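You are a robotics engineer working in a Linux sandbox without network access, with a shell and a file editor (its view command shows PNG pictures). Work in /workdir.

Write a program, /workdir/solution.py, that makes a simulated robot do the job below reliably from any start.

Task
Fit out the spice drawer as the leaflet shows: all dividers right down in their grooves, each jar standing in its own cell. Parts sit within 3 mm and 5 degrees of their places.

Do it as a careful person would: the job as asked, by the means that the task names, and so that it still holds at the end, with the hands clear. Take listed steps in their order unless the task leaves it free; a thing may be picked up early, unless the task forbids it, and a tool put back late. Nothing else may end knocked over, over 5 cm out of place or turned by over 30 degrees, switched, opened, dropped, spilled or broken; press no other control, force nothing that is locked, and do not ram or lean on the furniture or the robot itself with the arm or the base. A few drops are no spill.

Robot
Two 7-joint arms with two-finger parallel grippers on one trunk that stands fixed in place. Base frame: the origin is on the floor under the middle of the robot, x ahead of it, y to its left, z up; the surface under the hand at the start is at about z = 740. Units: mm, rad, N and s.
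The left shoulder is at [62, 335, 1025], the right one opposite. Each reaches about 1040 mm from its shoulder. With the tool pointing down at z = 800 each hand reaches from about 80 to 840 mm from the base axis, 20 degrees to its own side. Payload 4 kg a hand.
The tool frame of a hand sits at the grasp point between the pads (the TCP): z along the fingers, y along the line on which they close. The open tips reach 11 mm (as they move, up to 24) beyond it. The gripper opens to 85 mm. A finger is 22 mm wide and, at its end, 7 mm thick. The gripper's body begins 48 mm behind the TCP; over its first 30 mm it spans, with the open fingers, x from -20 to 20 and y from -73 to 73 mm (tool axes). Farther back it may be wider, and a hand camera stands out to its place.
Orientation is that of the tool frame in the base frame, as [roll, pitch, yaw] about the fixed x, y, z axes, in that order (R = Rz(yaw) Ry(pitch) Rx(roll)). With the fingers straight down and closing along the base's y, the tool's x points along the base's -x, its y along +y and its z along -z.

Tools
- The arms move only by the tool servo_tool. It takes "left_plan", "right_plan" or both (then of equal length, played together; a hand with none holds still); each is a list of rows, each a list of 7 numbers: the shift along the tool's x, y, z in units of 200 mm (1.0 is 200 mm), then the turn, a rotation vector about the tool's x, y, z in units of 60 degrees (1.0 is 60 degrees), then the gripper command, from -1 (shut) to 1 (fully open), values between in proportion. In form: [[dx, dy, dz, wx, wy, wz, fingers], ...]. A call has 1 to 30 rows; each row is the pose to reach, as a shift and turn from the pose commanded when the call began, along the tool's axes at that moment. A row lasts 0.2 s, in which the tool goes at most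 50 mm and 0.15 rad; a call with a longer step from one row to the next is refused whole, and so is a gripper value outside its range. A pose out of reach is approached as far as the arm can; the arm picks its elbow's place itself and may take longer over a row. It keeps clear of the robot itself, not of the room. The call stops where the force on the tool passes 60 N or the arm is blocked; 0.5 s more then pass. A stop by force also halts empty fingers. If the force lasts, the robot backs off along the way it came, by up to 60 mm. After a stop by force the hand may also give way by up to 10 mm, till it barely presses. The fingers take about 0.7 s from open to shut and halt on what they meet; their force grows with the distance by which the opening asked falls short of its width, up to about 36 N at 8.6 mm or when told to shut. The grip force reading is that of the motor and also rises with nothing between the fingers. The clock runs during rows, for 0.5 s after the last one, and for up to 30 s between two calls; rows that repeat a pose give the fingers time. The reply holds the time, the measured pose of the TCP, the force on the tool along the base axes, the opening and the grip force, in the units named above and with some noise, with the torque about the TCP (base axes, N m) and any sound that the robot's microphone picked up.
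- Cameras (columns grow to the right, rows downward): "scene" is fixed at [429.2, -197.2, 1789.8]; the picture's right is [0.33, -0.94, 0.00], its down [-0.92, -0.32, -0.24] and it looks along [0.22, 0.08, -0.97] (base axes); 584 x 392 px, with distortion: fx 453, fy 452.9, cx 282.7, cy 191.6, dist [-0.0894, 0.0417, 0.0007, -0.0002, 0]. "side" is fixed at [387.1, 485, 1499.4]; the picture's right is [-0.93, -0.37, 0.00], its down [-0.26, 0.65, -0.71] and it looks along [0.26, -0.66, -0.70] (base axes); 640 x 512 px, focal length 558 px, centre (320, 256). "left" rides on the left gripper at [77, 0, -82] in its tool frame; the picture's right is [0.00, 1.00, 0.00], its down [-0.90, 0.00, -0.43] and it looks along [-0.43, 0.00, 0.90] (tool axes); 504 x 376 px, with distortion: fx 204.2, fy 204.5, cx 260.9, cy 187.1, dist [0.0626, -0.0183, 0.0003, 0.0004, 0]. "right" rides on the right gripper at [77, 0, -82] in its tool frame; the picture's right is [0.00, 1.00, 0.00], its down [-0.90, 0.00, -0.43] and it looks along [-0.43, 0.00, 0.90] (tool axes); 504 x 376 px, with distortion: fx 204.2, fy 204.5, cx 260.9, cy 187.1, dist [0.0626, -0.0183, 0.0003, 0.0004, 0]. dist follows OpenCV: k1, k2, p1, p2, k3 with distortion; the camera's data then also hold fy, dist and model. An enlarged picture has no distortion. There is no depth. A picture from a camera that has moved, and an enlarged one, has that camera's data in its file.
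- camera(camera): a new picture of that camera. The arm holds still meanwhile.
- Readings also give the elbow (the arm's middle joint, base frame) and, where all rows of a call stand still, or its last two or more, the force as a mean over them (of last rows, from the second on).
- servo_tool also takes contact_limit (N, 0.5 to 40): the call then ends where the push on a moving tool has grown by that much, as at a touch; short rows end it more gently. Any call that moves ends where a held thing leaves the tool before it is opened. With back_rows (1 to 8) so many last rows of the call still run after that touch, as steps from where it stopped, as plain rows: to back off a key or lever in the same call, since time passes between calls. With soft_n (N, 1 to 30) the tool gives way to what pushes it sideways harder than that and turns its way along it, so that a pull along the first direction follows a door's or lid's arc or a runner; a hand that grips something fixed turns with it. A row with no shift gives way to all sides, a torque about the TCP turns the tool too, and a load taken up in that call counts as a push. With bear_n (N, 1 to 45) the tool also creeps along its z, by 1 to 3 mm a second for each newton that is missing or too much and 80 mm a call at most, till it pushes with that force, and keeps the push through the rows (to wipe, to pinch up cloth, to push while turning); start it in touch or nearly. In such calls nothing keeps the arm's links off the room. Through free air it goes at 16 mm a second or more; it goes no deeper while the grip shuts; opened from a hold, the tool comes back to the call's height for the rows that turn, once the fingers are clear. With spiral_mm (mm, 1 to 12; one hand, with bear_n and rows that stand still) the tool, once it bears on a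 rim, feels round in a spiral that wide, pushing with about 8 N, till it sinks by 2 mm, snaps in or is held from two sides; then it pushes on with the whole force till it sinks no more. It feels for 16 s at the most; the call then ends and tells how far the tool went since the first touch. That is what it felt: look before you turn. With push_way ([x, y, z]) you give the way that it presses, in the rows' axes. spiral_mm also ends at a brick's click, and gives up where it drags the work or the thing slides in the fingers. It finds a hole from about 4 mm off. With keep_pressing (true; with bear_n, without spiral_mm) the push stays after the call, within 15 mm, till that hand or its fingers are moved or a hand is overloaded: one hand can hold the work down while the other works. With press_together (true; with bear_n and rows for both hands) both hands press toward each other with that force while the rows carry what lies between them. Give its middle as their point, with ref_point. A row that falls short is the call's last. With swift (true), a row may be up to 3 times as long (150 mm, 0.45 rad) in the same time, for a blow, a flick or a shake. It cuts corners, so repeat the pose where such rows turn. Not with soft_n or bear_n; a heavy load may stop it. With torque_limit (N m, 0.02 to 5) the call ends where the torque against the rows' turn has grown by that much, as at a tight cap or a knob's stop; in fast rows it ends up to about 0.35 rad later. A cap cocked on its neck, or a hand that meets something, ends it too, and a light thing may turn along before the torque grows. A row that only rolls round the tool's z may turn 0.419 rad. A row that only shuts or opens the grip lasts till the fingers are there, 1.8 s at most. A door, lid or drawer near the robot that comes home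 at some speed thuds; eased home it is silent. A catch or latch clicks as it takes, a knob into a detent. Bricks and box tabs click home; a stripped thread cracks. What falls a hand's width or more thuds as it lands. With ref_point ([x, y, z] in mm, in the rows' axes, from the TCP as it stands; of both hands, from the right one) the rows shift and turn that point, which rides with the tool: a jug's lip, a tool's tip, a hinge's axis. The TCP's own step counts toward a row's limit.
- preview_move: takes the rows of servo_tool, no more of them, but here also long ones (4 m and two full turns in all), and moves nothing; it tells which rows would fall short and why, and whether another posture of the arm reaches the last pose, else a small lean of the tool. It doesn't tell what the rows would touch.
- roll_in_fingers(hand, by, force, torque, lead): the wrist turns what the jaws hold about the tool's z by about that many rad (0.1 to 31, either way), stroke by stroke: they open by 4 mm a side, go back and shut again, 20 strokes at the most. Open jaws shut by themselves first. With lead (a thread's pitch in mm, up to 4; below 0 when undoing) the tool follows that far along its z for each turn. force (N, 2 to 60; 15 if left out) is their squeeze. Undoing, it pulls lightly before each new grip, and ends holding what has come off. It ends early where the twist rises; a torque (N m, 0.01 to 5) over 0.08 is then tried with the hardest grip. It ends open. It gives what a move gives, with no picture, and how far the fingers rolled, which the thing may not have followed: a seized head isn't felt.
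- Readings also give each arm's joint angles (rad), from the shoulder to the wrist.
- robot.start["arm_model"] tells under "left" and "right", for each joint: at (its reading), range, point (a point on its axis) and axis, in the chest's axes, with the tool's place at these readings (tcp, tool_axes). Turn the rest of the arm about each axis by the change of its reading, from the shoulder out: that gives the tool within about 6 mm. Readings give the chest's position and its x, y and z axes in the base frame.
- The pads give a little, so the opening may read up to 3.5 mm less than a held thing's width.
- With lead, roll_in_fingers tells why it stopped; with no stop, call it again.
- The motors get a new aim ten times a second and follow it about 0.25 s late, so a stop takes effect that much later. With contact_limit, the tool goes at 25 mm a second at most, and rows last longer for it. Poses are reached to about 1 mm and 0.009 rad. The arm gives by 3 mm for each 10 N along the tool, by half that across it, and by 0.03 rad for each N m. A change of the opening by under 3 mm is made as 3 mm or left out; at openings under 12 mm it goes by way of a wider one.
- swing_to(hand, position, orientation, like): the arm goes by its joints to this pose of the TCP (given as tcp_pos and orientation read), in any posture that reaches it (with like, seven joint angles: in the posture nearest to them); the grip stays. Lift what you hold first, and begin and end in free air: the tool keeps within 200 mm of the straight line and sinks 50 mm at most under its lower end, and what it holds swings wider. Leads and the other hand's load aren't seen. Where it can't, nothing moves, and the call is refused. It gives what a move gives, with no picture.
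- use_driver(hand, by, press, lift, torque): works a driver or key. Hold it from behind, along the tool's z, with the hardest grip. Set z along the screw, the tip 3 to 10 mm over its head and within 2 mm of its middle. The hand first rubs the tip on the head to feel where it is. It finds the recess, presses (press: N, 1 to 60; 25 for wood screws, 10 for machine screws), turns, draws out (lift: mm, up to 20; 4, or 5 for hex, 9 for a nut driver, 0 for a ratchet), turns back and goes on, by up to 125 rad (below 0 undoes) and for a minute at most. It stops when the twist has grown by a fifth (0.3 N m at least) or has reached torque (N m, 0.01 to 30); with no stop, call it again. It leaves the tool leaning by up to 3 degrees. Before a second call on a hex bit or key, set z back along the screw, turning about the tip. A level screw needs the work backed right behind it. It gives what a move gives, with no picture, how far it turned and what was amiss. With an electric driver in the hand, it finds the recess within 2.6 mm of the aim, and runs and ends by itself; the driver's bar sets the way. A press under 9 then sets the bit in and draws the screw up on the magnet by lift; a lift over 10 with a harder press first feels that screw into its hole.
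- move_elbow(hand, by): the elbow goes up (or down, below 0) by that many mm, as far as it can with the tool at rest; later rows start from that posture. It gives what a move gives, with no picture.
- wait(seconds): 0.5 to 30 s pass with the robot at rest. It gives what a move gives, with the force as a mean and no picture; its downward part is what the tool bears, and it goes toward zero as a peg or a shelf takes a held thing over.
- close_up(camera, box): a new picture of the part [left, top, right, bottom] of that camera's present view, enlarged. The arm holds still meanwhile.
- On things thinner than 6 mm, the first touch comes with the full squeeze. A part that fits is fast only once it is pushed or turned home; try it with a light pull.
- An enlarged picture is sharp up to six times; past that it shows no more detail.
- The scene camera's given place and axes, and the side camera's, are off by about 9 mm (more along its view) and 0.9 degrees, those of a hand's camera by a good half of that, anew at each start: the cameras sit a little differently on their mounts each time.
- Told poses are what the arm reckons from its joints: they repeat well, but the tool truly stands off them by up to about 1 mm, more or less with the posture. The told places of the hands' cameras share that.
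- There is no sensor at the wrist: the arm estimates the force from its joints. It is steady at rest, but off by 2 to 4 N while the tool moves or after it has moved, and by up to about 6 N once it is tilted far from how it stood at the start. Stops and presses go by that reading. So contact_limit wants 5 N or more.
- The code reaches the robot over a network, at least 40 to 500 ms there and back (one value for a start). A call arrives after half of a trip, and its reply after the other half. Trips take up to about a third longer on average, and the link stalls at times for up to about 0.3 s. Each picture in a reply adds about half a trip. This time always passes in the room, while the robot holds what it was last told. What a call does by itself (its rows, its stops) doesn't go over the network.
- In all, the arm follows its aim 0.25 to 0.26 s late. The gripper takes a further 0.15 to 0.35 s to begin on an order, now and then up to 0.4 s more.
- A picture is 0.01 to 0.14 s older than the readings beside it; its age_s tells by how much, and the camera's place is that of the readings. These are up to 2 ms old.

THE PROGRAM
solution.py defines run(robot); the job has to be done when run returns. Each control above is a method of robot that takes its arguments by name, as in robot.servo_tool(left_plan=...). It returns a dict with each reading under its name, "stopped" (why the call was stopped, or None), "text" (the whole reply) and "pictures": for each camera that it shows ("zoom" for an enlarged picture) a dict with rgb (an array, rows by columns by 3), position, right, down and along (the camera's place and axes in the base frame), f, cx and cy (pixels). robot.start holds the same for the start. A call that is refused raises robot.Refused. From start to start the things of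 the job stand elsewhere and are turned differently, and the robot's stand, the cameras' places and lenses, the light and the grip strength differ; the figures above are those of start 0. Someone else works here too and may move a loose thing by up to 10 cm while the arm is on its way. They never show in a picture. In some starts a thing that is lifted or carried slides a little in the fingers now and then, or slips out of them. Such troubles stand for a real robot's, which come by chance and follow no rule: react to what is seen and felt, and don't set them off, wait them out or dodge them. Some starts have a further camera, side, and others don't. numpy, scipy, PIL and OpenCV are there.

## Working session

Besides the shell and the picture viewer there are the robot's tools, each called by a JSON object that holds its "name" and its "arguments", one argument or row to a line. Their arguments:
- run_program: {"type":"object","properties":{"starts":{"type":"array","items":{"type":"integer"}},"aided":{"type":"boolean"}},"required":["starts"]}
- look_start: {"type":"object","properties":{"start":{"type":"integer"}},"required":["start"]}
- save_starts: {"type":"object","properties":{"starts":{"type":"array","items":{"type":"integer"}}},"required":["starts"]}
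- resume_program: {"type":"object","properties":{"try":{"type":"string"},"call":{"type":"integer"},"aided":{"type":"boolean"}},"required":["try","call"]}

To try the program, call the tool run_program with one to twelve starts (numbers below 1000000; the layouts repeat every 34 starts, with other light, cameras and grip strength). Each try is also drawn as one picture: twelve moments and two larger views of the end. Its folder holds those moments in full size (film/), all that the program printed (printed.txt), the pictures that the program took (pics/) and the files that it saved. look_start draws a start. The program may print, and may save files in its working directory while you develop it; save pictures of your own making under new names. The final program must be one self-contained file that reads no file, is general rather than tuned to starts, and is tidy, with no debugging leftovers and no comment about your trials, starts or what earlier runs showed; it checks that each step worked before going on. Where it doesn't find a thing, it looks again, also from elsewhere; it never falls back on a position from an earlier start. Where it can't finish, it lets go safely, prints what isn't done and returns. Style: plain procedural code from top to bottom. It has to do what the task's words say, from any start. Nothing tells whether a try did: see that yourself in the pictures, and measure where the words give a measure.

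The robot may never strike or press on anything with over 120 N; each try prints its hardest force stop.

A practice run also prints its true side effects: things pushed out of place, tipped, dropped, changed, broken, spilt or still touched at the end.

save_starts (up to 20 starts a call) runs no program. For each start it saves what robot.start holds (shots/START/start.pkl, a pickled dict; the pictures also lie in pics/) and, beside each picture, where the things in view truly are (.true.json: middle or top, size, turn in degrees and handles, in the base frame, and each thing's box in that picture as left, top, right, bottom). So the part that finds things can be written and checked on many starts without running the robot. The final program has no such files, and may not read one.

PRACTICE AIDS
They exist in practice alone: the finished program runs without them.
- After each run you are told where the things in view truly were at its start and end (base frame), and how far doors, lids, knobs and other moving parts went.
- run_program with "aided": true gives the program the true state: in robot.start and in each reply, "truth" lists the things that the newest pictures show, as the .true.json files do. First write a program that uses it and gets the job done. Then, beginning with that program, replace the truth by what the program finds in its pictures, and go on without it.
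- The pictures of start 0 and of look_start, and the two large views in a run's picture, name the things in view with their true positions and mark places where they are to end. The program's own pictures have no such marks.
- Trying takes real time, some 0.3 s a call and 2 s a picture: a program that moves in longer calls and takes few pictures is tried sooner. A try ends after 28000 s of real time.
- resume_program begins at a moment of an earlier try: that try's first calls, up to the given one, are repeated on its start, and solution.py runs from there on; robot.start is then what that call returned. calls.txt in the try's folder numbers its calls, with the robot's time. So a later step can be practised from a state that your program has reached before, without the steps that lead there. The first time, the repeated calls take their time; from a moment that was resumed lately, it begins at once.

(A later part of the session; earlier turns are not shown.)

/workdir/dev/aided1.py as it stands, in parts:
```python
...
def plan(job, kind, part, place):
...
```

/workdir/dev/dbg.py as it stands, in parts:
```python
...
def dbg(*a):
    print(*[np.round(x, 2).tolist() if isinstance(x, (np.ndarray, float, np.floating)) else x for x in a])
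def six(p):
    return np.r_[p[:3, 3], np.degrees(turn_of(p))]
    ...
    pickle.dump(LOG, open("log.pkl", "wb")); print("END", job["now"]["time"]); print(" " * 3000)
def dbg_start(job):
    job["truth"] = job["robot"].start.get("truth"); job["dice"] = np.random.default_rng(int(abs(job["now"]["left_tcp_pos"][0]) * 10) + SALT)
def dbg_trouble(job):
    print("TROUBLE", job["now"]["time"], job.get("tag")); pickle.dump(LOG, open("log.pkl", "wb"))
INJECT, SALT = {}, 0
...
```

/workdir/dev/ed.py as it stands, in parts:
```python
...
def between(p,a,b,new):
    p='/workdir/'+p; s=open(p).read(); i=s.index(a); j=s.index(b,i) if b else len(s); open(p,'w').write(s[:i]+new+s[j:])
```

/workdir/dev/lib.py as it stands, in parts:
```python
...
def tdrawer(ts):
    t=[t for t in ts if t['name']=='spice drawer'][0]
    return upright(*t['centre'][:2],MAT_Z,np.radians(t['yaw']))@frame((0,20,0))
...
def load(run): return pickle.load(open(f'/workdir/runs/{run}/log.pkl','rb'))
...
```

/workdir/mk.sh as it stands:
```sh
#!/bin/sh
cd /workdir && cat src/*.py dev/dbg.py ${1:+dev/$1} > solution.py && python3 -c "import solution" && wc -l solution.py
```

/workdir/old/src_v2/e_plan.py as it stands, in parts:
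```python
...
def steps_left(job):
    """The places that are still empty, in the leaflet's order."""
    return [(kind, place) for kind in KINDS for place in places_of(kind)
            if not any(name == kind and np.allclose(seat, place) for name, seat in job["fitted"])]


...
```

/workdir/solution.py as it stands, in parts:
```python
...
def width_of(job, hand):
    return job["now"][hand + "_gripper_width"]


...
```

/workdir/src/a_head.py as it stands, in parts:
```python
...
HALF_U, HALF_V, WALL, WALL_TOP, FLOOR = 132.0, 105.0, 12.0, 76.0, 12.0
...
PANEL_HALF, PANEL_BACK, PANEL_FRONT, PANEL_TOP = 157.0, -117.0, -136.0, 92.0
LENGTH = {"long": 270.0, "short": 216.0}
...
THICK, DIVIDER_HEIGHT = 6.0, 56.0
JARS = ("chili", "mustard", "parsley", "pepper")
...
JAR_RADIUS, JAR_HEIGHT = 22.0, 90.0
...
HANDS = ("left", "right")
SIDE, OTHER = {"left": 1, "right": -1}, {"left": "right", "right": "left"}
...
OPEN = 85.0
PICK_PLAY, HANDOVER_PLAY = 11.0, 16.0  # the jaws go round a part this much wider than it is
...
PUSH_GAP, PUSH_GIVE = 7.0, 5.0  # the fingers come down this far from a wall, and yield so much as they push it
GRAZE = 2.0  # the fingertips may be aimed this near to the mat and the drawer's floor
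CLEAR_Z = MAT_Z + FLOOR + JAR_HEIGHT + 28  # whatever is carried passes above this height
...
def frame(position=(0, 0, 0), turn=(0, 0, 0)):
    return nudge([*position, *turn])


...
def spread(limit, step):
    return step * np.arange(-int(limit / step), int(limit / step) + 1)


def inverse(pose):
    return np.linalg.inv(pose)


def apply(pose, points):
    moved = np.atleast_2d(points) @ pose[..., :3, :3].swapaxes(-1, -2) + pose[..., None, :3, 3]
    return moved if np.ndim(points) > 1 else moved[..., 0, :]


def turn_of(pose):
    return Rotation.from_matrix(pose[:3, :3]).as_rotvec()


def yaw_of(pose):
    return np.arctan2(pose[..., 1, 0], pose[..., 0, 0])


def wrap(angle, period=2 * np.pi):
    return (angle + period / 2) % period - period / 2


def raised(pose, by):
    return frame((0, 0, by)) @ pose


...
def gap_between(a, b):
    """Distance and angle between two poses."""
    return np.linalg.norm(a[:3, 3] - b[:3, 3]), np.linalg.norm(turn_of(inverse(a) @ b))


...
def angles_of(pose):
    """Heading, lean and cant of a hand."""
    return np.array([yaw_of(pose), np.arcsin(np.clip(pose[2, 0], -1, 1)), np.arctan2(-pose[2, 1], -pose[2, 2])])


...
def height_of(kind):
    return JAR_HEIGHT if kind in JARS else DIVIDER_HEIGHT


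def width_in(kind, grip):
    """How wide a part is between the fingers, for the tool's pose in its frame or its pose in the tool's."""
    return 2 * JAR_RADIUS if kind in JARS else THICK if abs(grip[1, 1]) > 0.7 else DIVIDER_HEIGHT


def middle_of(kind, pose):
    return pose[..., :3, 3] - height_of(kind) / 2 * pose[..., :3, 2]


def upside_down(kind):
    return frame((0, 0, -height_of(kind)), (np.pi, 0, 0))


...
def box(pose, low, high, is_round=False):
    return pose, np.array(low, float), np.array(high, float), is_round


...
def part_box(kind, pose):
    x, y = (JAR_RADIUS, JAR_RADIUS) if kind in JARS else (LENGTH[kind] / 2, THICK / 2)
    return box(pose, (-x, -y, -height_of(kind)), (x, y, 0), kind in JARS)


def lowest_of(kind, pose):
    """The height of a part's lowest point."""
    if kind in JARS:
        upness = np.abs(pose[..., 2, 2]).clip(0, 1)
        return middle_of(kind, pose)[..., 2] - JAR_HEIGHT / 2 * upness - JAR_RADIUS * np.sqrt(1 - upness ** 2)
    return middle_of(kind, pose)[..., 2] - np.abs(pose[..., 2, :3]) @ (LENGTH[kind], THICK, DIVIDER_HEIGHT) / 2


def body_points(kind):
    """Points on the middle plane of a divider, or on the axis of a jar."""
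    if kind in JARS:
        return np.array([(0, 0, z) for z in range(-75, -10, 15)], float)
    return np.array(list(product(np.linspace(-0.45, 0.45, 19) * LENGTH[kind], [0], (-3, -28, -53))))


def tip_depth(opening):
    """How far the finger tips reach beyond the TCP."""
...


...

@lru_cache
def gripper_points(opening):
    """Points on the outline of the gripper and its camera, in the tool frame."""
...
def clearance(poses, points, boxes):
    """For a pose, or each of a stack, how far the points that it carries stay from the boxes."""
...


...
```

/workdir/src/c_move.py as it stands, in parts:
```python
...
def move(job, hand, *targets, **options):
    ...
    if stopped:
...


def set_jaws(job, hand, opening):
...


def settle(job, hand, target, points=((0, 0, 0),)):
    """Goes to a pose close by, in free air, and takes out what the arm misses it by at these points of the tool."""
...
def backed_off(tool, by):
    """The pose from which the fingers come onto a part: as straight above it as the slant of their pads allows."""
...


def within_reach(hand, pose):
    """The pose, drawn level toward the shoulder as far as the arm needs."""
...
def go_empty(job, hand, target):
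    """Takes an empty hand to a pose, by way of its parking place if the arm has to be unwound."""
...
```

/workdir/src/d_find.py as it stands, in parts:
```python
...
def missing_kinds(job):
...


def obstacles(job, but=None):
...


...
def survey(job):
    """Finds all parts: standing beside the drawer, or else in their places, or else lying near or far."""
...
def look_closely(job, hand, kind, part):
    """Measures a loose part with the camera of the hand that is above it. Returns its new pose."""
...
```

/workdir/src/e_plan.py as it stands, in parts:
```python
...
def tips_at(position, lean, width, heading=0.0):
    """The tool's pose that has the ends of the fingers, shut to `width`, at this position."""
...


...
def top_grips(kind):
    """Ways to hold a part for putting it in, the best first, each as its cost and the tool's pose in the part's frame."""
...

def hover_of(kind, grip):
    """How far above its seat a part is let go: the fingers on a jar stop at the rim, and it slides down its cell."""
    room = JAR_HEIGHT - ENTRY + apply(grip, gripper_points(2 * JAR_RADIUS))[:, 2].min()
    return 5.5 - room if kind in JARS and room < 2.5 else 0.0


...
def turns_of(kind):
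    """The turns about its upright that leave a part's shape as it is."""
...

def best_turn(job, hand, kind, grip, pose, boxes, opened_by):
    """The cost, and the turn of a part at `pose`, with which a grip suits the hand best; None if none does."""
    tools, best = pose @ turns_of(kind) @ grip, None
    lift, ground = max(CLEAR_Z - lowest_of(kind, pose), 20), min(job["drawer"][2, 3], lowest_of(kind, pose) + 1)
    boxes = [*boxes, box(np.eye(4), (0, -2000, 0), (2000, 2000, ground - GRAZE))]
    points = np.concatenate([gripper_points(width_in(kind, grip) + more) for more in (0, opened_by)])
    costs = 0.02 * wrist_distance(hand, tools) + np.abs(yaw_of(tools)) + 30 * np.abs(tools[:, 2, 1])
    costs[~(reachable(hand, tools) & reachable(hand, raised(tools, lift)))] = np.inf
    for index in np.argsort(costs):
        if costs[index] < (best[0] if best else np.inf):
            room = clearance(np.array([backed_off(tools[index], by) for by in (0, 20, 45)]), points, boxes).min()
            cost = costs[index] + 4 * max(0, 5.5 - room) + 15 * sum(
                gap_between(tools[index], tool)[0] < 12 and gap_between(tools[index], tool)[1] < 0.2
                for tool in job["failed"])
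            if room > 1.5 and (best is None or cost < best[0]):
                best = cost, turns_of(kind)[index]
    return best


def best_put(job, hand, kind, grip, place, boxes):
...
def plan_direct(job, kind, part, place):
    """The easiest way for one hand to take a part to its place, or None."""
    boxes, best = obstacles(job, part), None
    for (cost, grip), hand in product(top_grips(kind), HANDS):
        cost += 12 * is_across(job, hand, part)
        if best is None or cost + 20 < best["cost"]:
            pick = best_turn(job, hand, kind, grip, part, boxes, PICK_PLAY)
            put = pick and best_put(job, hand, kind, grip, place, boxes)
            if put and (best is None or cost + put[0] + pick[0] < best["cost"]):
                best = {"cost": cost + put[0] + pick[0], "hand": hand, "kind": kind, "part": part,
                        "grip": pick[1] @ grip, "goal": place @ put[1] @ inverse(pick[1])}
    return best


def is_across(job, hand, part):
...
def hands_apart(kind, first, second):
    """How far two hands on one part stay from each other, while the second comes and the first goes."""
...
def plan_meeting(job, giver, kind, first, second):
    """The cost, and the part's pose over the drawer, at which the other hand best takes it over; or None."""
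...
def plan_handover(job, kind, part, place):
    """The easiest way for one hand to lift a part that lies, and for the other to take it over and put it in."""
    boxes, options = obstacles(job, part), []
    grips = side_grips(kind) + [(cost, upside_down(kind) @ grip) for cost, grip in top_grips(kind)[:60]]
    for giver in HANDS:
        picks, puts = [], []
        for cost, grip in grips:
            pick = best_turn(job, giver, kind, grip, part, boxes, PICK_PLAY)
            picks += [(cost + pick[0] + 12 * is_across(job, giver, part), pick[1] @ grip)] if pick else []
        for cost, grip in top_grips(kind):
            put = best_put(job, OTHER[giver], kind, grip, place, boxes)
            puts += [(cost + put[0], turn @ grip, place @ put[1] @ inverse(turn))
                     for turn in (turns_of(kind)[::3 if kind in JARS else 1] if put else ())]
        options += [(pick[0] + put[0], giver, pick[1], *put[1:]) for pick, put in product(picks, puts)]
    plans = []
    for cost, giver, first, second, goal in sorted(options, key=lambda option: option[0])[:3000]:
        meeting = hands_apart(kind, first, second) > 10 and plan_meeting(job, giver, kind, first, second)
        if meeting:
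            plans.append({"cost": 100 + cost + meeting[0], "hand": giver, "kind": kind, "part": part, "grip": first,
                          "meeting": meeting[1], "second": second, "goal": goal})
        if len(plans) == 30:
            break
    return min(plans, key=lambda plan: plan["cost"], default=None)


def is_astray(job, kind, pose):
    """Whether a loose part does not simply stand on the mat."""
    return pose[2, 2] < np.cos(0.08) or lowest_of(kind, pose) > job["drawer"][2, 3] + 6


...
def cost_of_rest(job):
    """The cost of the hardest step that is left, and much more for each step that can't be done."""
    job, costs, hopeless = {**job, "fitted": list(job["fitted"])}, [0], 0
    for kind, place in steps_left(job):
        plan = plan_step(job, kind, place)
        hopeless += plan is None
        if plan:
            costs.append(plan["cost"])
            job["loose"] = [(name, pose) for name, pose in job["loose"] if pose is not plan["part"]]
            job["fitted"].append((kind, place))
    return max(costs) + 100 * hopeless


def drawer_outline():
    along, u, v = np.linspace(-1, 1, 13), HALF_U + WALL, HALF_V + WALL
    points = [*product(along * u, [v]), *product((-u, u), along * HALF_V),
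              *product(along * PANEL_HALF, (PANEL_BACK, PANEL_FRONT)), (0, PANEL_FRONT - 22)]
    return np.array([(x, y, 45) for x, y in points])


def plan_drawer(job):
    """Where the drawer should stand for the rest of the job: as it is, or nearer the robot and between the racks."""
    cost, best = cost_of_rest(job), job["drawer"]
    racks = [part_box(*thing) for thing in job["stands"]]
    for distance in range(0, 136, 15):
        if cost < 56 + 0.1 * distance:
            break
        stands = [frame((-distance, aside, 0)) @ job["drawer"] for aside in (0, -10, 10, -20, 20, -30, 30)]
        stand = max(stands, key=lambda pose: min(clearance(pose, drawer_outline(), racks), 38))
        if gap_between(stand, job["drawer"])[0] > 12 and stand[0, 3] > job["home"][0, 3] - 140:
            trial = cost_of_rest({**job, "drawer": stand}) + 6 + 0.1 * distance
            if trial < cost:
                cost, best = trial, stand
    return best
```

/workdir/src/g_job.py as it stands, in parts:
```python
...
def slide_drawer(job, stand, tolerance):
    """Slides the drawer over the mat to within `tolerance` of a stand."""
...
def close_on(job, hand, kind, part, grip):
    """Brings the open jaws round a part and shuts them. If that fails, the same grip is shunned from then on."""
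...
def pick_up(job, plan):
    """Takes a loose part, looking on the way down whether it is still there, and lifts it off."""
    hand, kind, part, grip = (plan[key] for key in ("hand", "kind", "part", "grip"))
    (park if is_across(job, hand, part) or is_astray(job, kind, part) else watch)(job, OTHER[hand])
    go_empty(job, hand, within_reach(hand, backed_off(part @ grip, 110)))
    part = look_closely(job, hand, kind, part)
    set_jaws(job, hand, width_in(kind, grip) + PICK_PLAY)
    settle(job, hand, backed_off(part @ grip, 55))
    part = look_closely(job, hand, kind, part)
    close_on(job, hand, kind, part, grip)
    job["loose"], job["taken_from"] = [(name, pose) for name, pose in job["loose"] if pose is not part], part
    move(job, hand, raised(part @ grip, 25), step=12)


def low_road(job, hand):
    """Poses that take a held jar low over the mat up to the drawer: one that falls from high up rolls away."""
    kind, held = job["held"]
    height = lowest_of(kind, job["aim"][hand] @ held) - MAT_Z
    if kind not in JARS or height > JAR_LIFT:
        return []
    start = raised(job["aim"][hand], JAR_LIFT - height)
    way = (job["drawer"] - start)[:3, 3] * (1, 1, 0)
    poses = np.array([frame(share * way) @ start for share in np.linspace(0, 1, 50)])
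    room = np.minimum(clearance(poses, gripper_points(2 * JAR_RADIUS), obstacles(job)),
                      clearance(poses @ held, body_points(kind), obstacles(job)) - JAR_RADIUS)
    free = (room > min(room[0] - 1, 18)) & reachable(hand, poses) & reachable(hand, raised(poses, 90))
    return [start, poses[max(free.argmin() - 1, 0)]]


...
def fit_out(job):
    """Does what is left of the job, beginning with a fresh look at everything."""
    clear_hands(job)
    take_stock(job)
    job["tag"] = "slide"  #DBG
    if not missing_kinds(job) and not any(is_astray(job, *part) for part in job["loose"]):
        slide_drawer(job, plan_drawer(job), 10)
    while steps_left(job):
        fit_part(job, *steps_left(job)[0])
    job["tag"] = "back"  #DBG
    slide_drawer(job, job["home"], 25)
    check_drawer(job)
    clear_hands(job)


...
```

View /workdir/tmp/show.png

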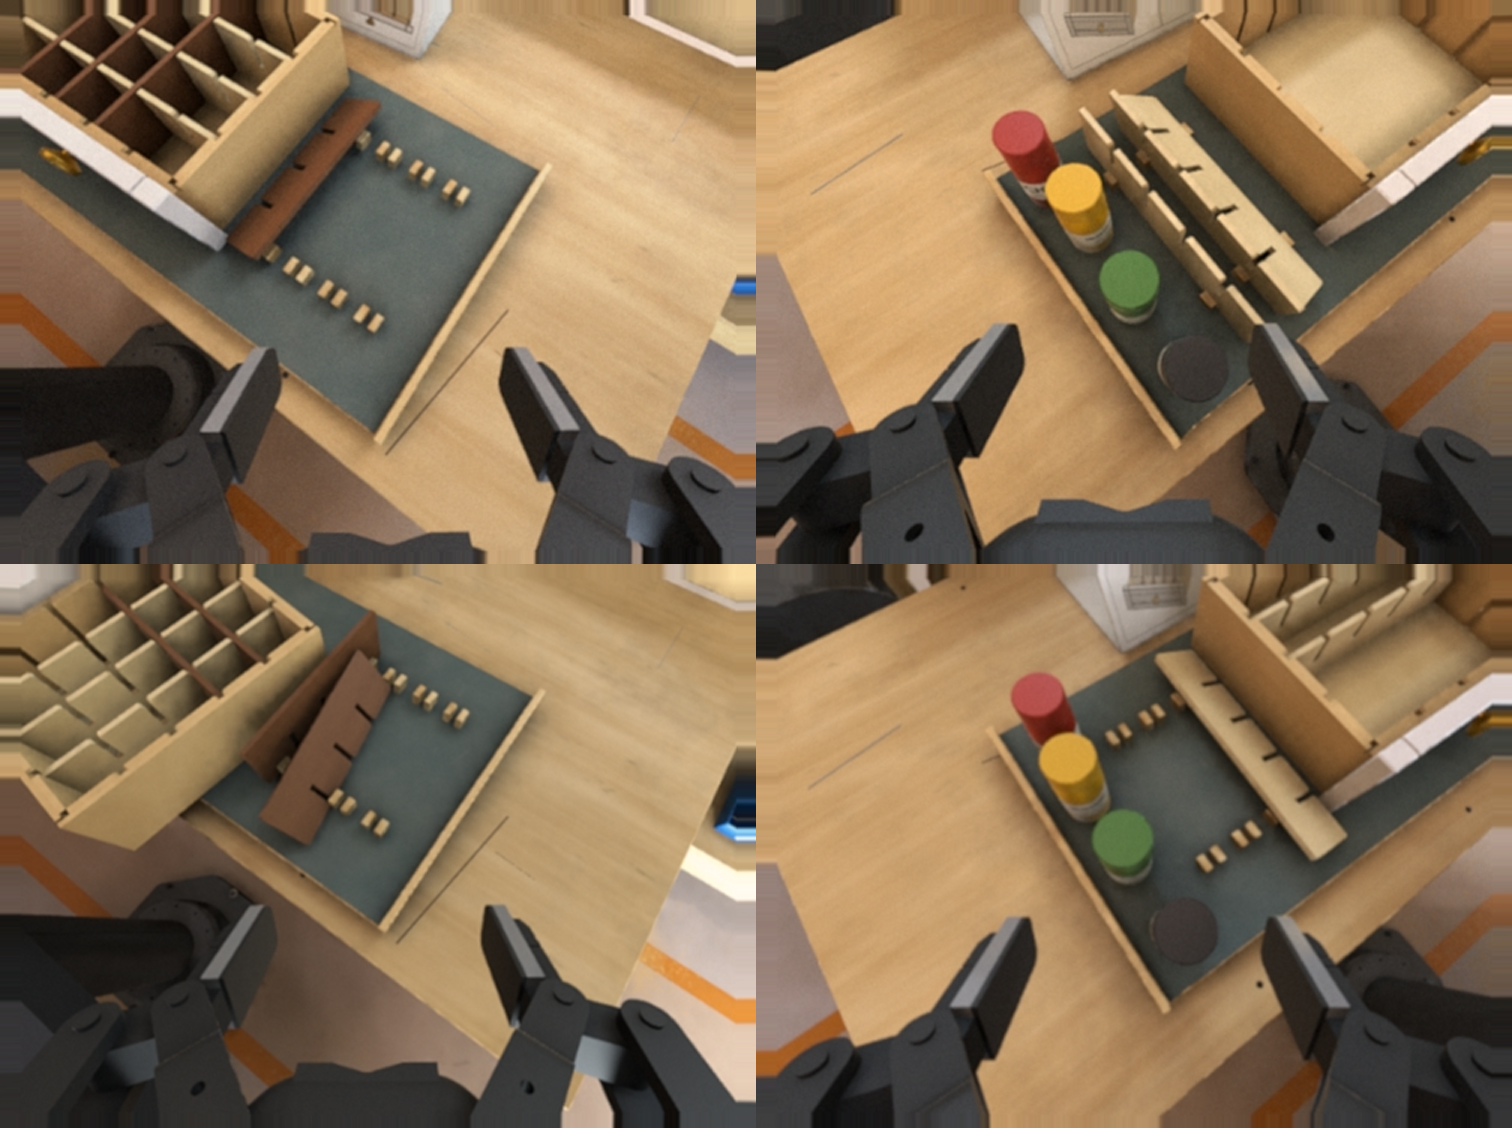

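```bash
cd /workdir && cat > tmp/e1.py <<'EOF'
import sys; sys.path.insert(0,'dev'); from ed import *
sub('src/a_head.py','''    return 2 * JAR_RADIUS if kind in JARS else THICK if abs(grip[1, 1]) > 0.7 else DIVIDER_HEIGHT
''','''    if kind in JARS:
        return 2 * JAR_RADIUS
    square = abs(grip[1, 1])
    return THICK if square > 0.7 else THICK * square + DIVIDER_HEIGHT * np.sqrt(1 - square ** 2)
''')
sub('src/a_head.py','''GRAZE = 2.0 ''','''MAX_TWIST = 0.55  # how far askew the jaws may come onto a divider that leans
GRAZE = 2.0 ''')
between('src/e_plan.py','@lru_cache\ndef side_grips','def hover_of','''def twists_for(kind, lean):
    """The angles by which the jaws may stand askew to a part that leans so much out of their plane."""
    is_leaning = kind in LENGTH and 0.1 < abs(lean) < 2 * MAX_TWIST
    return np.clip(lean, -MAX_TWIST, MAX_TWIST) * np.array([0, 0.5, 1] if is_leaning else [0])


def upper_grips(kind, part):
    """Ways to take a part by the end that is up, the best first.

    Each is its cost, the turn about its foot by which the shutting jaws raise the part, and the grip that they then have.
    """
    flip = upside_down(kind) if part[2, 2] < 0 else np.eye(4)
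    foot, grips = flip @ frame((0, 0, -height_of(kind))), []
    for twist in twists_for(kind, wrap(np.arctan2(-part[2, 1], part[2, 2]), np.pi)):
        righting = foot @ frame(turn=(twist, 0, 0)) @ inverse(foot)
        grips += [(cost + 40 * abs(twist), righting, flip @ grip) for cost, grip in top_grips(kind)
                  if not twist or apply(grip, (0, 0, tip_depth(THICK)))[2] < -20]
    return sorted(grips, key=lambda grip: grip[0])


def side_grips(kind, part):
    """Ways to take a part that lies, in the same form: a divider by its long edges, a jar by its lower half."""
    grips = []
    for twist in twists_for(kind, -np.arctan2(part[2, 2], abs(part[2, 1]))):
        if kind in JARS:
            side, offsets, sinks = frame((0, 0, -64), (0, np.pi / 2, 0)), (0, -10), {14: 0, 8: 5, 3: 14}
        else:
            side = frame((0, 0, -DIVIDER_HEIGHT / 2), (np.pi / 2 + twist, 0, 0))
            side = side @ frame((0, 0, -DIVIDER_HEIGHT / 2 * abs(np.sin(twist))))
            offsets, sinks = spread(LENGTH[kind] / 2 - 20, 13.5), {20: 0, 11: 4, 2.8: 14, 1: 26}
        for lean, sink, offset, heading in product(spread(0.7, 0.23), sinks, offsets, (0, np.pi)):
            grip = side @ tips_at((offset, 0, 11 * abs(np.sin(lean)) - sink), lean, width_in(kind, side), heading)
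            cost = sinks[sink] + 0.15 * abs(offset) + (60 if sink < 5 else 20) * abs(lean) + 50 * abs(twist)
            if sink < 15 or abs(twist) < 0.2:
                grips.append((cost, np.eye(4), grip))
    return grips


def play_for(righting):
    """How much wider than a part the jaws have to go round it."""
    return PICK_PLAY + 2 * DIVIDER_HEIGHT * abs(righting[1, 2])


''')
sub('src/e_plan.py','''            room = clearance(np.array([backed_off(tools[index], by) for by in (0, 20, 45)]), points, boxes).min()
''','''            room = min(clearance(np.array([backed_off(tools[index], by) for by in (0, 20, 45, 75)]), points, boxes).min(),
                       clearance(backed_off(tools[index], 110), gripper_points(OPEN), boxes))
''')
sub('src/e_plan.py','''    for (cost, grip), hand in product(top_grips(kind), HANDS):''','''    for (cost, righting, grip), hand in product(upper_grips(kind, part), HANDS):''')
sub('src/e_plan.py','''            pick = best_turn(job, hand, kind, grip, part, boxes, PICK_PLAY)
            put''','''            pick = best_turn(job, hand, kind, grip, part @ righting, boxes, play_for(righting))
            put''')
sub('src/e_plan.py','''                        "grip": pick[1] @ grip, "goal"''','''                        "righting": righting, "grip": pick[1] @ grip, "goal"''')
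between('src/e_plan.py','    grips = side_grips(kind) + [','def is_astray','''    grips = side_grips(kind, part) + upper_grips(kind, part)[:200]
    for giver in HANDS:
        picks, puts = [], []
        for cost, righting, grip in grips:
            pick = best_turn(job, giver, kind, grip, part @ righting, boxes, play_for(righting))
            picks += [(cost + pick[0] + 12 * is_across(job, giver, part), righting, pick[1] @ grip)] if pick else []
        for cost, grip in top_grips(kind):
            put = best_put(job, OTHER[giver], kind, grip, place, boxes)
            puts += [(cost + put[0], turn @ grip, place @ put[1] @ inverse(turn))
                     for turn in (turns_of(kind)[::3 if kind in JARS else 1] if put else ())]
        options += [(pick[0] + put[0], giver, *pick[1:], *put[1:]) for pick, put in product(picks, puts)]
    plans = []
    for cost, giver, righting, first, second, goal in sorted(options, key=lambda option: option[0])[:3000]:
        meeting = hands_apart(kind, first, second) > 10 and plan_meeting(job, giver, kind, first, second)
        if meeting:
            plans.append({"cost": 100 + cost + meeting[0], "hand": giver, "kind": kind, "part": part, "righting": righting,
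                          "grip": first, "meeting": meeting[1], "second": second, "goal": goal})
        if len(plans) == 30:
            break
    return min(plans, key=lambda plan: plan["cost"], default=None)


''')
between('src/g_job.py','    hand, kind, part, grip = (plan[key]','def low_road','''    hand, kind, part, righting, grip = (plan[key] for key in ("hand", "kind", "part", "righting", "grip"))
    (park if is_across(job, hand, part) or is_astray(job, kind, part) else watch)(job, OTHER[hand])
    go_empty(job, hand, within_reach(hand, backed_off(part @ righting @ grip, 110)))
    part = look_closely(job, hand, kind, part)
    set_jaws(job, hand, width_in(kind, grip) + play_for(righting))
    settle(job, hand, backed_off(part @ righting @ grip, 55))
    part = look_closely(job, hand, kind, part)
    close_on(job, hand, kind, part @ righting, grip)
    job["loose"], job["taken_from"] = [(name, pose) for name, pose in job["loose"] if pose is not part], part
    move(job, hand, raised(job["aim"][hand], 25), step=12)


''')
EOF
python3 tmp/e1.py && cat > dev/t_plans.py <<'EOF'
import sys,time
exec(open('/workdir/dev/lib.py').read())
S=pickle.load(open('/workdir/tmp/states.pkl','rb'))
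def desc(pl,kind):
    if not pl: return 'NONE'
    g=pl['grip']; t=pl['part']@pl['righting']@g
    return f"{'hand' if 'meeting' in pl else 'direct'} {pl['cost']:.0f} w {width_in(kind,g):.0f} right {np.degrees(turn_of(pl['righting'])[0]):.0f} tips {np.round(apply(g,(0,0,tip_depth(width_in(kind,g)))))} hlc {np.round(np.degrees(angles_of(t)))}"
if __name__=='__main__':
  for name,job,n in S:
    if sys.argv[1:] and name not in sys.argv[1:]: continue
    job={**job,'failed':[]}
    for kind,pose in job['loose'][-n:]:
        loc=inverse(job['drawer'])@pose
        t=time.time()
        place=[p for k,p in steps_left(job) if k==kind][0]
        pl=plan_direct(job,kind,pose,place) or plan_handover(job,kind,pose,place)
        print(name,kind,'tilt',round(np.degrees(np.arccos(pose[2,2]))),'low',round(lowest_of(kind,pose)-job['drawer'][2,3],1),'->',desc(pl,kind),round(time.time()-t,1))
EOF
OMP_NUM_THREADS=1 python3 dev/t_plans.py
```

```text
014_start37_38 long tilt 91 low 13.2 -> hand 122 w 56 right 0 tips [ -0. -20. -28.] hlc [-7. 14.  1.] 8.0
015_start30_68 short tilt 90 low 66.5 -> hand 133 w 56 right 0 tips [ 27.  11. -28.] hlc [-1.  2.  0.] 4.6
015_start31_100 mustard tilt 91 low 0.8 -> hand 122 w 44 right 0 tips [ 14.  -0. -64.] hlc [-18.   1.  -0.] 3.1
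015_start39_36 long tilt 96 low 12.6 -> hand 125 w 56 right 0 tips [ -0. -20. -28.] hlc [107.  14.  -6.] 20.3
016_start31_29 long tilt 92 low 13.1 -> hand 150 w 56 right 0 tips [ -0.  -3. -28.] hlc [-100.  -14.   -2.] 6.3
016_start37_113 parsley tilt 88 low -2.8 -> hand 120 w 44 right 0 tips [ 14.  -0. -64.] hlc [-83.  -2.  -1.] 4.0
018_start15_31 long tilt 15 low 12.1 -> direct 31 w 6 right 0 tips [  7.   0. -36.] hlc [89. 35.  0.] 0.1
018_start33_126 chili tilt 89 low -16.3 -> hand 151 w 44 right 0 tips [  3.  -2. -64.] hlc [ 73.   1. -31.] 3.3
021_start49_138 pepper tilt 89 low 70.0 -> hand 151 w 44 right 0 tips [ 14.  -0. -64.] hlc [ 1. -1.  7.] 4.9
024_start69_34 long tilt 58 low 8.1 -> NONE 6.9
024_start69_34 long tilt 10 low -2.4 -> direct 141 w 6 right 0 tips [-75.   0.  -7.] hlc [  4.  15. -10.] 2.1
025_start58_165 short tilt 90 low 14.5 -> NONE 1.7
025_start58_46 long tilt 89 low 75.4 -> hand 162 w 56 right 0 tips [-81.  20. -28.] hlc [-50.  -0.   1.] 6.0
025_start58_76 long tilt 15 low 12.2 -> direct 27 w 6 right 0 tips [ -7.   0. -36.] hlc [98. 35. -2.] 0.1
025_start59_121 short tilt 46 low 0.8 -> direct 60 w 6 right 32 tips [-23.   0. -30.] hlc [ 16.  14. -15.] 0.7
025_start59_55 long tilt 90 low 13.7 -> hand 117 w 56 right 0 tips [ -0. -20. -28.] hlc [-5. 15. -0.] 9.0
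025_start60_24 long tilt 91 low 75.3 -> hand 170 w 56 right 0 tips [-108.   11.  -28.] hlc [-41.  -0.  -1.] 20.5
025_start60_51 long tilt 14 low 12.6 -> direct 43 w 6 right 0 tips [ 46.  -0. -36.] hlc [-91.  39.   0.] 0.1
025_start61_116 long tilt 110 low 2.1 -> NONE 5.9
025_start61_22 long tilt 99 low 52.0 -> hand 169 w 56 right 0 tips [-40.  20. -28.] hlc [-35.   6.  -9.] 7.6
025_start61_66 long tilt 107 low 51.1 -> hand 188 w 56 right 0 tips [-108.    3.  -28.] hlc [-13.   3. -17.] 13.2
025_start61_93 long tilt 90 low 13.3 -> hand 176 w 56 right 0 tips [-108.   -2.  -28.] hlc [ 88. -12.  -0.] 7.2
025_start63_52 long tilt 20 low -0.5 -> NONE 6.1
025_start63_52 long tilt 40 low 1.4 -> direct 53 w 6 right 32 tips [  7.   0. -36.] hlc [-9. 20. -9.] 0.5
025_start64_189 short tilt 66 low 1.0 -> NONE 3.7
025_start64_80 short tilt 37 low -0.3 -> NONE 5.9
025_start64_80 short tilt 9 low 0.7 -> direct 133 w 6 right 0 tips [-27.   0.  -7.] hlc [1. 0. 9.] 1.0
025_start65_22 long tilt 59 low 8.7 -> hand 200 w 51 right 0 tips [-68.  15. -37.] hlc [ 1.  0. -0.] 20.3
025_start65_89 long tilt 89 low 13.0 -> hand 160 w 56 right 0 tips [  0.  11. -28.] hlc [2. 0. 1.] 9.0
```

```bash
cd /workdir && cat > tmp/e2.py <<'EOF'
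import sys; sys.path.insert(0,'dev'); from ed import *
between('src/e_plan.py','def drawer_outline','','''def drawer_outline():
    along, u, v = np.linspace(-1, 1, 13), HALF_U + WALL, HALF_V + WALL
    points = [*product(along * u, [v]), *product((-u, u), along * HALF_V),
              *product(along * PANEL_HALF, (PANEL_BACK, PANEL_FRONT)), (0, PANEL_FRONT - 22)]
    return np.array([(x, y, z) for x, y in points for z in (5, 20, 45)])


def is_loaded(job):
    """Whether a loose part lies in the drawer or on it."""
    inside = [box(job["drawer"], (-HALF_U - WALL, PANEL_FRONT, 0), (HALF_U + WALL, HALF_V + WALL, 200))]
    return any(clearance(pose, body_points(kind), inside) < 0 for kind, pose in job["loose"])


def plan_drawer(job):
    """Where the drawer should stand for the rest of the job: as it is, or nearer the robot and away from the parts."""
    here, parts = job["drawer"], [part_box(*thing) for thing in job["stands"] + job["loose"]]
    cost, best, room = cost_of_rest(job), here, clearance(here, drawer_outline(), parts)
    for shift in sorted(job["home"][0, 3] - here[0, 3] - np.arange(0, 136, 15), key=abs):
        if cost < 56 + 0.1 * abs(shift):
            break
        stands = [frame((shift, aside, 0)) @ here for aside in sorted(spread(40, 10), key=abs)]
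        stand = max(stands, key=lambda pose: min(clearance(pose, drawer_outline(), parts), 38))
        if gap_between(stand, here)[0] > 12 and clearance(stand, drawer_outline(), parts) > min(room, 10):
            trial = cost_of_rest({**job, "drawer": stand}) + 6 + 0.1 * abs(shift)
            if trial < cost:
                cost, best = trial, stand
    return best
''')
sub('src/g_job.py','''    if not missing_kinds(job) and not any(is_astray(job, *part) for part in job["loose"]):
        slide_drawer(job, plan_drawer(job), 10)
''','''    stand = job["drawer"] if missing_kinds(job) or is_loaded(job) else plan_drawer(job)
    if stand is not job["drawer"]:
        slide_drawer(job, stand, 10)
        if any(is_astray(job, *part) for part in job["loose"]):
            survey(job)
''')
EOF
python3 tmp/e2.py && cat > dev/t_pd.py <<'EOF'
__name__='x'
exec(open('/workdir/dev/t_plans.py').read())
for name,job,n in S:
    if name not in sys.argv[1:]: continue
    job={**job,'failed':[]}
    L=load(name.rsplit('_',1)[0]); job['home']=tdrawer(L[1]['truth']); job['stands']=[x for e in L[:22] for x in e['loose']][-11:]; del L
    t=time.time()
    st=plan_drawer(job); print(name,'missing',missing_kinds(job),'loaded',is_loaded(job),'from home',np.round((job['drawer']-job['home'])[:2,3]),'shift',np.round((st-job['drawer'])[:2,3]),round(time.time()-t))
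    j={**job,'drawer':st}
    for kind,pose in job['loose'][-n:]:
        place=[p for k,p in steps_left(job) if k==kind][0]
        print('   ',kind,round(np.degrees(np.arccos(pose[2,2]))),desc(plan_direct(j,kind,pose,place) or plan_handover(j,kind,pose,place),kind),flush=True)
EOF
export OMP_NUM_THREADS=1; (python3 dev/t_pd.py 024_start69_34 025_start58_165 025_start61_116 > tmp/a.txt 2>&1 &) ; python3 dev/t_pd.py 025_start63_52 025_start64_189 025_start64_80; sleep 20; cat tmp/a.txt
```

```text
025_start63_52 missing [] loaded False from home [-58.  -3.] shift [-77. -30.] 85
    long 20 direct 49 w 6 right -10 tips [ 61.   0. -36.] hlc [-5. 20. 11.]
    long 40 direct 51 w 6 right 32 tips [  7.   0. -36.] hlc [-9. 20. -9.]
025_start64_189 missing [] loaded False from home [-1.  1.] shift [0. 0.] 281
    short 66 NONE
025_start64_80 missing [] loaded False from home [-1.  1.] shift [0. 0.] 37
    short 37 NONE
    short 9 direct 133 w 6 right 0 tips [-27.   0.  -7.] hlc [1. 0. 9.]
024_start69_34 missing [] loaded False from home [-46.  -0.] shift [0. 0.] 98
    long 58 NONE
    long 10 direct 141 w 6 right 0 tips [-75.   0.  -7.] hlc [  4.  15. -10.]
025_start58_165 missing [] loaded False from home [2. 1.] shift [0. 0.] 50
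    short 90 NONE
025_start61_116 missing [] loaded False from home [1. 0.] shift [0. 0.] 111
    long 110 NONE
```

```bash
cd /workdir && cat > dev/t_pd2.py <<'EOF'
__name__='x'
exec(open('/workdir/dev/t_plans.py').read())
for name,job,n in S:
    if name not in sys.argv[1:]: continue
    job={**job,'failed':[]}
    L=load(name.rsplit('_',1)[0]); job['home']=tdrawer(L[1]['truth']); job['stands']=[x for e in L[:22] for x in e['loose']][-11:]; del L
    kind,part=job['loose'][-n]; place=[p for k,p in steps_left(job) if k==kind][0]
    print(name,'drawer',six(job['drawer']),'part',middle_of(kind,part),np.degrees(yaw_of(part)))
    here=job['drawer']; parts=[part_box(*thing) for thing in job["stands"] + job["loose"]]
    for shift in (0,-60,-135):
        stands = [frame((shift, aside, 0)) @ here for aside in sorted(spread(40, 10), key=abs)]
        st = max(stands, key=lambda pose: min(clearance(pose, drawer_outline(), parts), 38))
        j={**job,'drawer':st}; boxes=obstacles(j,part)
        out=[]
        for giver in HANDS:
            gs=side_grips(kind,part)
            picks=[(c,g) for c,r,g in gs if best_turn(j,giver,kind,g,part,boxes,PICK_PLAY)]
            free=[(c,g) for c,r,g in gs if best_turn(j,giver,kind,g,part,[],PICK_PLAY)]
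            puts=[g for c,g in top_grips(kind) if best_put(j,OTHER[giver],kind,g,place,boxes)]
            out.append((giver,len(picks),len(free),len(puts)))
        print('  ',np.round((st-here)[:2,3]),round(clearance(st,drawer_outline(),parts)),out,flush=True)
EOF
export OMP_NUM_THREADS=1; python3 dev/t_pd2.py 025_start58_165 025_start61_116 025_start64_189 024_start69_34
```

```text
024_start69_34 drawer [677.68 -99.81 754.71   0.     0.   -88.76] part [694.57 162.25 780.56] 1.0671181706480342
   [0. 0.] 49 [('left', 0, 427, 357), ('right', 0, 278, 179)]
   [-60.   0.] 54 [('left', 0, 427, 357), ('right', 0, 278, 303)]
   [-135.    0.] 55 [('left', 0, 427, 357), ('right', 0, 278, 357)]
025_start58_165 drawer [669.94 -86.9  753.83   0.     0.   -89.41] part [ 653.73 -293.27  771.61] 0.11466181848262219
   [ 0. 10.] 29 [('left', 0, 6, 127), ('right', 162, 189, 44)]
   [-60.   0.] 34 [('left', 0, 6, 133), ('right', 0, 189, 67)]
   [-135.   10.] 40 [('left', 6, 6, 133), ('right', 189, 189, 111)]
025_start61_116 drawer [684.94  41.02 752.83  -0.    -0.   -91.41] part [661.31 223.18 769.17] -4.067667723663533
   [  0. -20.] 20 [('left', 6, 446, 356), ('right', 6, 168, 357)]
   [-60. -20.] 28 [('left', 0, 446, 357), ('right', 0, 168, 357)]
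   [-135.  -20.] 30 [('left', 75, 446, 357), ('right', 0, 168, 357)]
025_start64_189 drawer [ 603.17 -145.55  753.56    0.      0.    -88.65] part [ 594.36 -329.77  769.17] 1.82860997345911
   [ 0. 20.] 19 [('left', 0, 51, 133), ('right', 0, 351, 47)]
   [-60.  20.] 24 [('left', 0, 51, 133), ('right', 2, 351, 80)]
   [-135.   20.] 28 [('left', 0, 51, 118), ('right', 97, 351, 115)]
```

```bash
cd /workdir && cat > dev/t_pd3.py <<'EOF'
__name__='x'
exec(open('/workdir/dev/t_plans.py').read())
for name,job,n in S:
    if name not in sys.argv[1:2]: continue
    job={**job,'failed':[]}
    kind,part=job['loose'][-n]; place=[p for k,p in steps_left(job) if k==kind][0]
    j={**job,'drawer':frame((float(sys.argv[2]),float(sys.argv[3]),0))@job['drawer']}; boxes=obstacles(j,part)
    print('top edge dir',part[:3,2])
    for giver in HANDS:
        picks=[(c+p[0],p[1]@g) for c,r,g in side_grips(kind,part) for p in [best_turn(j,giver,kind,g,part,boxes,PICK_PLAY)] if p]
        puts=[(c+p[0],t@g) for c,g in top_grips(kind) for p in [best_put(j,OTHER[giver],kind,g,place,boxes)] if p for t in turns_of(kind)]
        opts=sorted([(a[0]+b[0],a[1],b[1]) for a in picks for b in puts],key=lambda o:o[0])
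        t=time.time(); na=0; found=0
        for i,(c,f,s) in list(enumerate(opts))[::max(1,len(opts)//3000)]:
            if hands_apart(kind,f,s)>10:
                na+=1; m=plan_meeting(j,giver,kind,f,s)
                if m:
                    found+=1
                    if found<4: print(i,round(c),round(m[0]),f[:3,3],s[:3,3],np.degrees(angles_of(m[1]@f)),np.degrees(angles_of(m[1]@s)))
        print(giver,len(opts),'apart',na,'found',found,round(time.time()-t))
EOF
export OMP_NUM_THREADS=1; (python3 dev/t_pd3.py 025_start58_165 0 10 > tmp/a.txt; python3 dev/t_pd3.py 025_start61_116 -135 -20 >> tmp/a.txt ) & python3 dev/t_pd3.py 025_start64_189 -135 20; wait; cat tmp/a.txt
```

```text
top edge dir [ 0.03 -0.91  0.41]
left 0 apart 0 found 0 0
2198 115 9 [ 85.63   7.34 -24.71] [-30.94   0.    -1.18] [-83.53 -18.21 -24.33] [-91.67   8.59  42.97]
2401 116 18 [ 81.    18.82 -28.  ] [27.   -0.   -5.71] [-111.25  -17.19  -38.43] [ 68.75  17.19 -51.57]
2492 117 9 [ 85.63   7.34 -24.71] [-29.85   0.    -7.18] [-83.53 -18.21 -24.33] [-91.67   8.59  42.97]
right 22310 apart 958 found 141 69
top edge dir [-0.  1.  0.]
left 0 apart 0 found 0 0
76 56 -13 [ 40.5   -8.82 -28.  ] [-29.85   0.    -7.18] [-13.93 -14.49  45.25] [ -0.    -0.   -42.97]
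84 57 -13 [ 54.    -8.82 -28.  ] [-30.94   0.    -1.18] [-13.93 -14.49  45.25] [ -0.    -0.   -42.97]
96 58 -14 [ 35.98 -10.81 -28.  ] [-30.94   0.    -1.18] [-23.83 -12.94  40.18] [ -0.    -8.59 -42.97]
right 14256 apart 1166 found 1166 85
top edge dir [-0.07 -0.94 -0.34]
34 70 -13 [ 40.5   18.82 -28.  ] [ -1.75   0.   -13.18] [ 13.93 -14.49 -45.25] [-0.   -0.   42.97]
102 74 -14 [ 40.5   17.02 -28.  ] [-55.75   0.   -13.18] [ 13.93 -14.49 -45.25] [-0.   -0.   42.97]
170 76 -10 [ 40.5   11.96 -30.1 ] [-28.46   0.   -12.54] [ 11.85  -9.26 -47.41] [ 0.    0.   51.57]
left 53550 apart 1637 found 932 110
right 0 apart 0 found 0 0
```

```bash
cd /workdir && cat > tmp/e3.py <<'EOF'
import sys; sys.path.insert(0,'dev'); from ed import *
sub('src/e_plan.py','max(costs) + 100 * hopeless','max(costs) + 300 * hopeless')
sub('src/e_plan.py','''    plans = []
    for cost, giver, righting, first, second, goal in sorted(options, key=lambda option: option[0])[:3000]:
''','''    plans, options = [], sorted(options, key=lambda option: option[0])
    for cost, giver, righting, first, second, goal in options[:1000] + options[1000::len(options) // 2000 + 1]:
''')
EOF
python3 tmp/e3.py; export OMP_NUM_THREADS=1; (python3 dev/t_pd.py 024_start69_34 025_start58_165 025_start61_116 > tmp/a.txt 2>&1 ) & python3 dev/t_pd.py 025_start64_189 025_start64_80; wait; cat tmp/a.txt
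```

```text
025_start64_189 missing [] loaded False from home [-1.  1.] shift [-59.  10.] 213
    short 66 hand 224 w 54 right 0 tips [ 81. -11. -33.] hlc [  2. -13.  -0.]
025_start64_80 missing [] loaded False from home [-1.  1.] shift [0. 0.] 34
    short 37 NONE
    short 9 direct 133 w 6 right 0 tips [-27.   0.  -7.] hlc [1. 0. 9.]
024_start69_34 missing [] loaded False from home [-46.  -0.] shift [0. 0.] 93
    long 58 NONE
    long 10 direct 141 w 6 right 0 tips [-75.   0.  -7.] hlc [  4.  15. -10.]
025_start58_165 missing [] loaded False from home [2. 1.] shift [-17.  10.] 52
    short 90 hand 139 w 56 right 0 tips [ 27.  11. -28.] hlc [0. 0. 0.]
025_start61_116 missing [] loaded False from home [1. 0.] shift [-136.  -20.] 124
    long 110 hand 152 w 56 right 0 tips [ 40.  -3. -28.] hlc [-4. -1. 20.]
```

```bash
cd /workdir && ./mk.sh plain.py && for s in 58 59 61 63 64 65; do echo "== $s"; grep -nE "^(INJ|TROUBLE|SEATED)" runs/025_start$s/printed.txt | cut -d: -f2- | cut -c1-40 | awk '{printf "%s %s %s | ", substr($1,1,3),$2,($1=="SEATED"?"":$3)} END {print ""}'; done; head -5 runs/025_start59/calls.txt; wc -l runs/025_start59/calls.txt; python3 - <<'EOF'
import pickle
for a in ['58_165','59_121','61_116','63_52','64_80','64_189','65_22']:
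    s,i=a.split('_'); L=pickle.load(open(f'/workdir/runs/025_start{s}/log.pkl','rb')); print(a,L[int(i)]['time'])
EOF
```

```text
1829 solution.py
== 58
SEA long  | INJ long 10 | TRO 307.0 held | SEA long  | INJ long 16 | TRO 588.1 held | TRO 709.9 slide | TRO 843.7 slide | SEA long  | SEA short  | INJ short 4 | TRO 1119.8 held | SEA short  | SEA short  | TRO 1349.0 after | TRO 1465.9 slide | TRO 1588.1 slide | TRO 1773.2 slide | 
== 59
INJ long 6 | TRO 176.6 held | SEA long  | INJ long 13 | TRO 391.9 held | SEA long  | SEA long  | SEA short  | INJ short 1 | TRO 759.7 held | SEA short  | INJ short 6 | TRO 909.0 held | SEA short  | TRO 1101.8 after | TRO 1220.4 slide | TRO 1355.1 slide | TRO 1558.8 pick | 
== 61
INJ long 9 | TRO 156.4 held | SEA long  | TRO 463.4 pick | INJ long 8 | TRO 673.6 held | SEA long  | INJ long 3 | TRO 939.9 held | TRO 1061.0 slide | TRO 1189.7 slide | TRO 1328.5 slide | 
== 63
INJ long 4 | TRO 226.8 held | SEA long  | INJ long 5 | TRO 454.5 held | TRO 572.5 slide | TRO 701.7 slide | TRO 834.8 slide | 
== 64
INJ long 1 | TRO 189.7 held | SEA long  | INJ long 18 | TRO 370.7 held | INJ long 0 | TRO 527.5 held | SEA long  | INJ short 4 | TRO 705.0 held | TRO 871.8 pick | SEA short  | INJ short 4 | TRO 1096.5 held | SEA short  | TRO 1293.5 after | TRO 1453.8 pick | SEA short  | TRO 1673.8 after | TRO 1843.8 pick | TRO 2146.9 slide | TRO 2444.1 slide | 
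== 65
INJ long 0 | TRO 175.4 held | TRO 336.8 pick | SEA long  | TRO 534.5 after | TRO 704.3 pick | INJ long 6 | TRO 855.8 held | TRO 964.8 slide | 
1 7.0 s swing_to
2 8.2 s servo_tool
3 14.7 s swing_to
4 15.9 s servo_tool
5 15.9 s camera
574 runs/025_start59/calls.txt
58_165 1414.0
59_121 974.8
61_116 967.8
63_52 490.4
64_80 775.5
64_189 1739.2
65_22 200.8
```

```bash
cd /workdir && cat > callat.sh <<'EOF'
#!/bin/sh
# callat.sh RUN TIME -> last call at or before that time
awk -v t=$2 '$2<=t+0.05 {l=$0} END {print l}' /workdir/runs/$1/calls.txt
EOF
chmod +x callat.sh; ./callat.sh 025_start63 454.5; ./callat.sh 025_start65 175.4; ./callat.sh 025_start59 909.0; ./callat.sh 025_start61 939.9; ./callat.sh 025_start64 705.0;  ./callat.sh 025_start58 1119.8
```

```text
152 454.5 s servo_tool
58 175.4 s servo_tool
370 909.0 s servo_tool
331 939.9 s servo_tool
237 705.0 s servo_tool
361 1119.8 s servo_tool
```

{"name": "resume_program", "arguments": {
  "try": "025_start63",
  "call": 152,
  "aided": true
}}

```text
start 63: the program crashed; ended at 455 s after 0 calls; force stops 0; side effects: none; picture: runs/026_start63/film.png
truly, at the start (base frame, mm): spice drawer middle [707.0, -56.0, 800.0], turned -87.0 degrees; long divider middle [693.0, 144.0, 782.0], turned 3.0 degrees; long divider middle [691.0, 187.0, 782.0], turned 3.0 degrees; long divider middle [689.0, 230.0, 782.0], turned 3.0 degrees; short divider middle [712.0, -256.0, 782.0], turned 3.0 degrees; short divider middle [714.0, -299.0, 782.0], turned 3.0 degrees; short divider middle [716.0, -341.0, 782.0], turned 3.0 degrees; short divider middle [718.0, -384.0, 782.0], turned 3.0 degrees; chili jar middle [800.0, 301.0, 799.0], turned -107.0 degrees; mustard jar middle [724.0,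 298.0, 799.0], turned -95.0 degrees; parsley jar middle [648.0, 294.0, 799.0], turned -83.0 degrees; pepper jar middle [572.0, 290.0, 799.0], turned -71.0 degrees
truly, at the end (base frame, mm): spice drawer middle [649.0, -58.0, 800.0], turned -88.0 degrees; long divider middle [695.0, 104.0, 781.0], turned -1.0 degrees; long divider middle [723.0, -56.0, 794.0], turned -88.0 degrees; long divider middle [692.0, 200.0, 779.0], turned -12.0 degrees; short divider middle [712.0, -256.0, 782.0], turned 3.0 degrees; short divider middle [714.0, -299.0, 782.0], turned 3.0 degrees; short divider middle [716.0, -341.0, 782.0], turned 3.0 degrees; short divider middle [718.0, -384.0, 782.0], turned 3.0 degrees; chili jar middle [800.0, 301.0, 799.0], turned -107.0 degrees; mustard jar middle [724.0, 298.0, 799.0], turned -95.0 degrees; parsley jar middle [648.0, 294.0, 799.0], turned -83.0 degrees; pepper jar middle [572.0, 290.0, 799.0], turned -71.0 degrees; spice drawer kit board middle [702.0, -56.0, 754.0], turned -87.0 degrees; spice drawer leaflet middle [1009.0, -35.0, 873.0], turned -90.0 degrees
Traceback (most recent call last):
  File "solution.py", line 1726, in run
    job = new_job(robot)
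  File "solution.py", line 1629, in new_job
    "lens": {hand: make_view(robot.start["pictures"][hand]) for hand in HANDS}}
                             ~~~~~~~~~~~~~~~~~~~~~~~^^^^^^
KeyError: 'left'
```

```bash
cd /workdir && cat >> dev/dbg.py <<'EOF'
real_run = run
def run(robot):
    pictures = robot.start.setdefault("pictures", {})
    for hand in HANDS:
        if hand not in pictures:
            pictures[hand] = robot.camera(camera=hand)["pictures"][hand]
            RESUMED.append(1)
    real_run(robot)
RESUMED = []
EOF
python3 - <<'EOF'
import sys; sys.path.insert(0,'/workdir/dev'); from ed import *
sub('dev/dbg.py','''def dbg_start(job):
''','''def dbg_start(job):
    if RESUMED:
        job["jaws"] = {h: OPEN if width_of(job, h) > 80 else width_of(job, h) for h in HANDS}
''')
EOF
./mk.sh plain.py; tail -c 600 solution.py
```

```text
1840 solution.py
.linalg.norm(o - c) < 3.5 for o in old):
            if old and (("divider" not in t["name"]) or len(old) >= (3 if "long" in t["name"] else 4)): dbg("   !CHANGED", t["name"], t["centre"], "yaw", t["yaw"], "tilt", t["tilt"], t["foot_top_z"], "from", min(old, key=lambda o: np.linalg.norm(o - c)))
            old.append(c)
real_run = run
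def run(robot):
    pictures = robot.start.setdefault("pictures", {})
    for hand in HANDS:
        if hand not in pictures:
            pictures[hand] = robot.camera(camera=hand)["pictures"][hand]
            RESUMED.append(1)
    real_run(robot)
RESUMED = []
```

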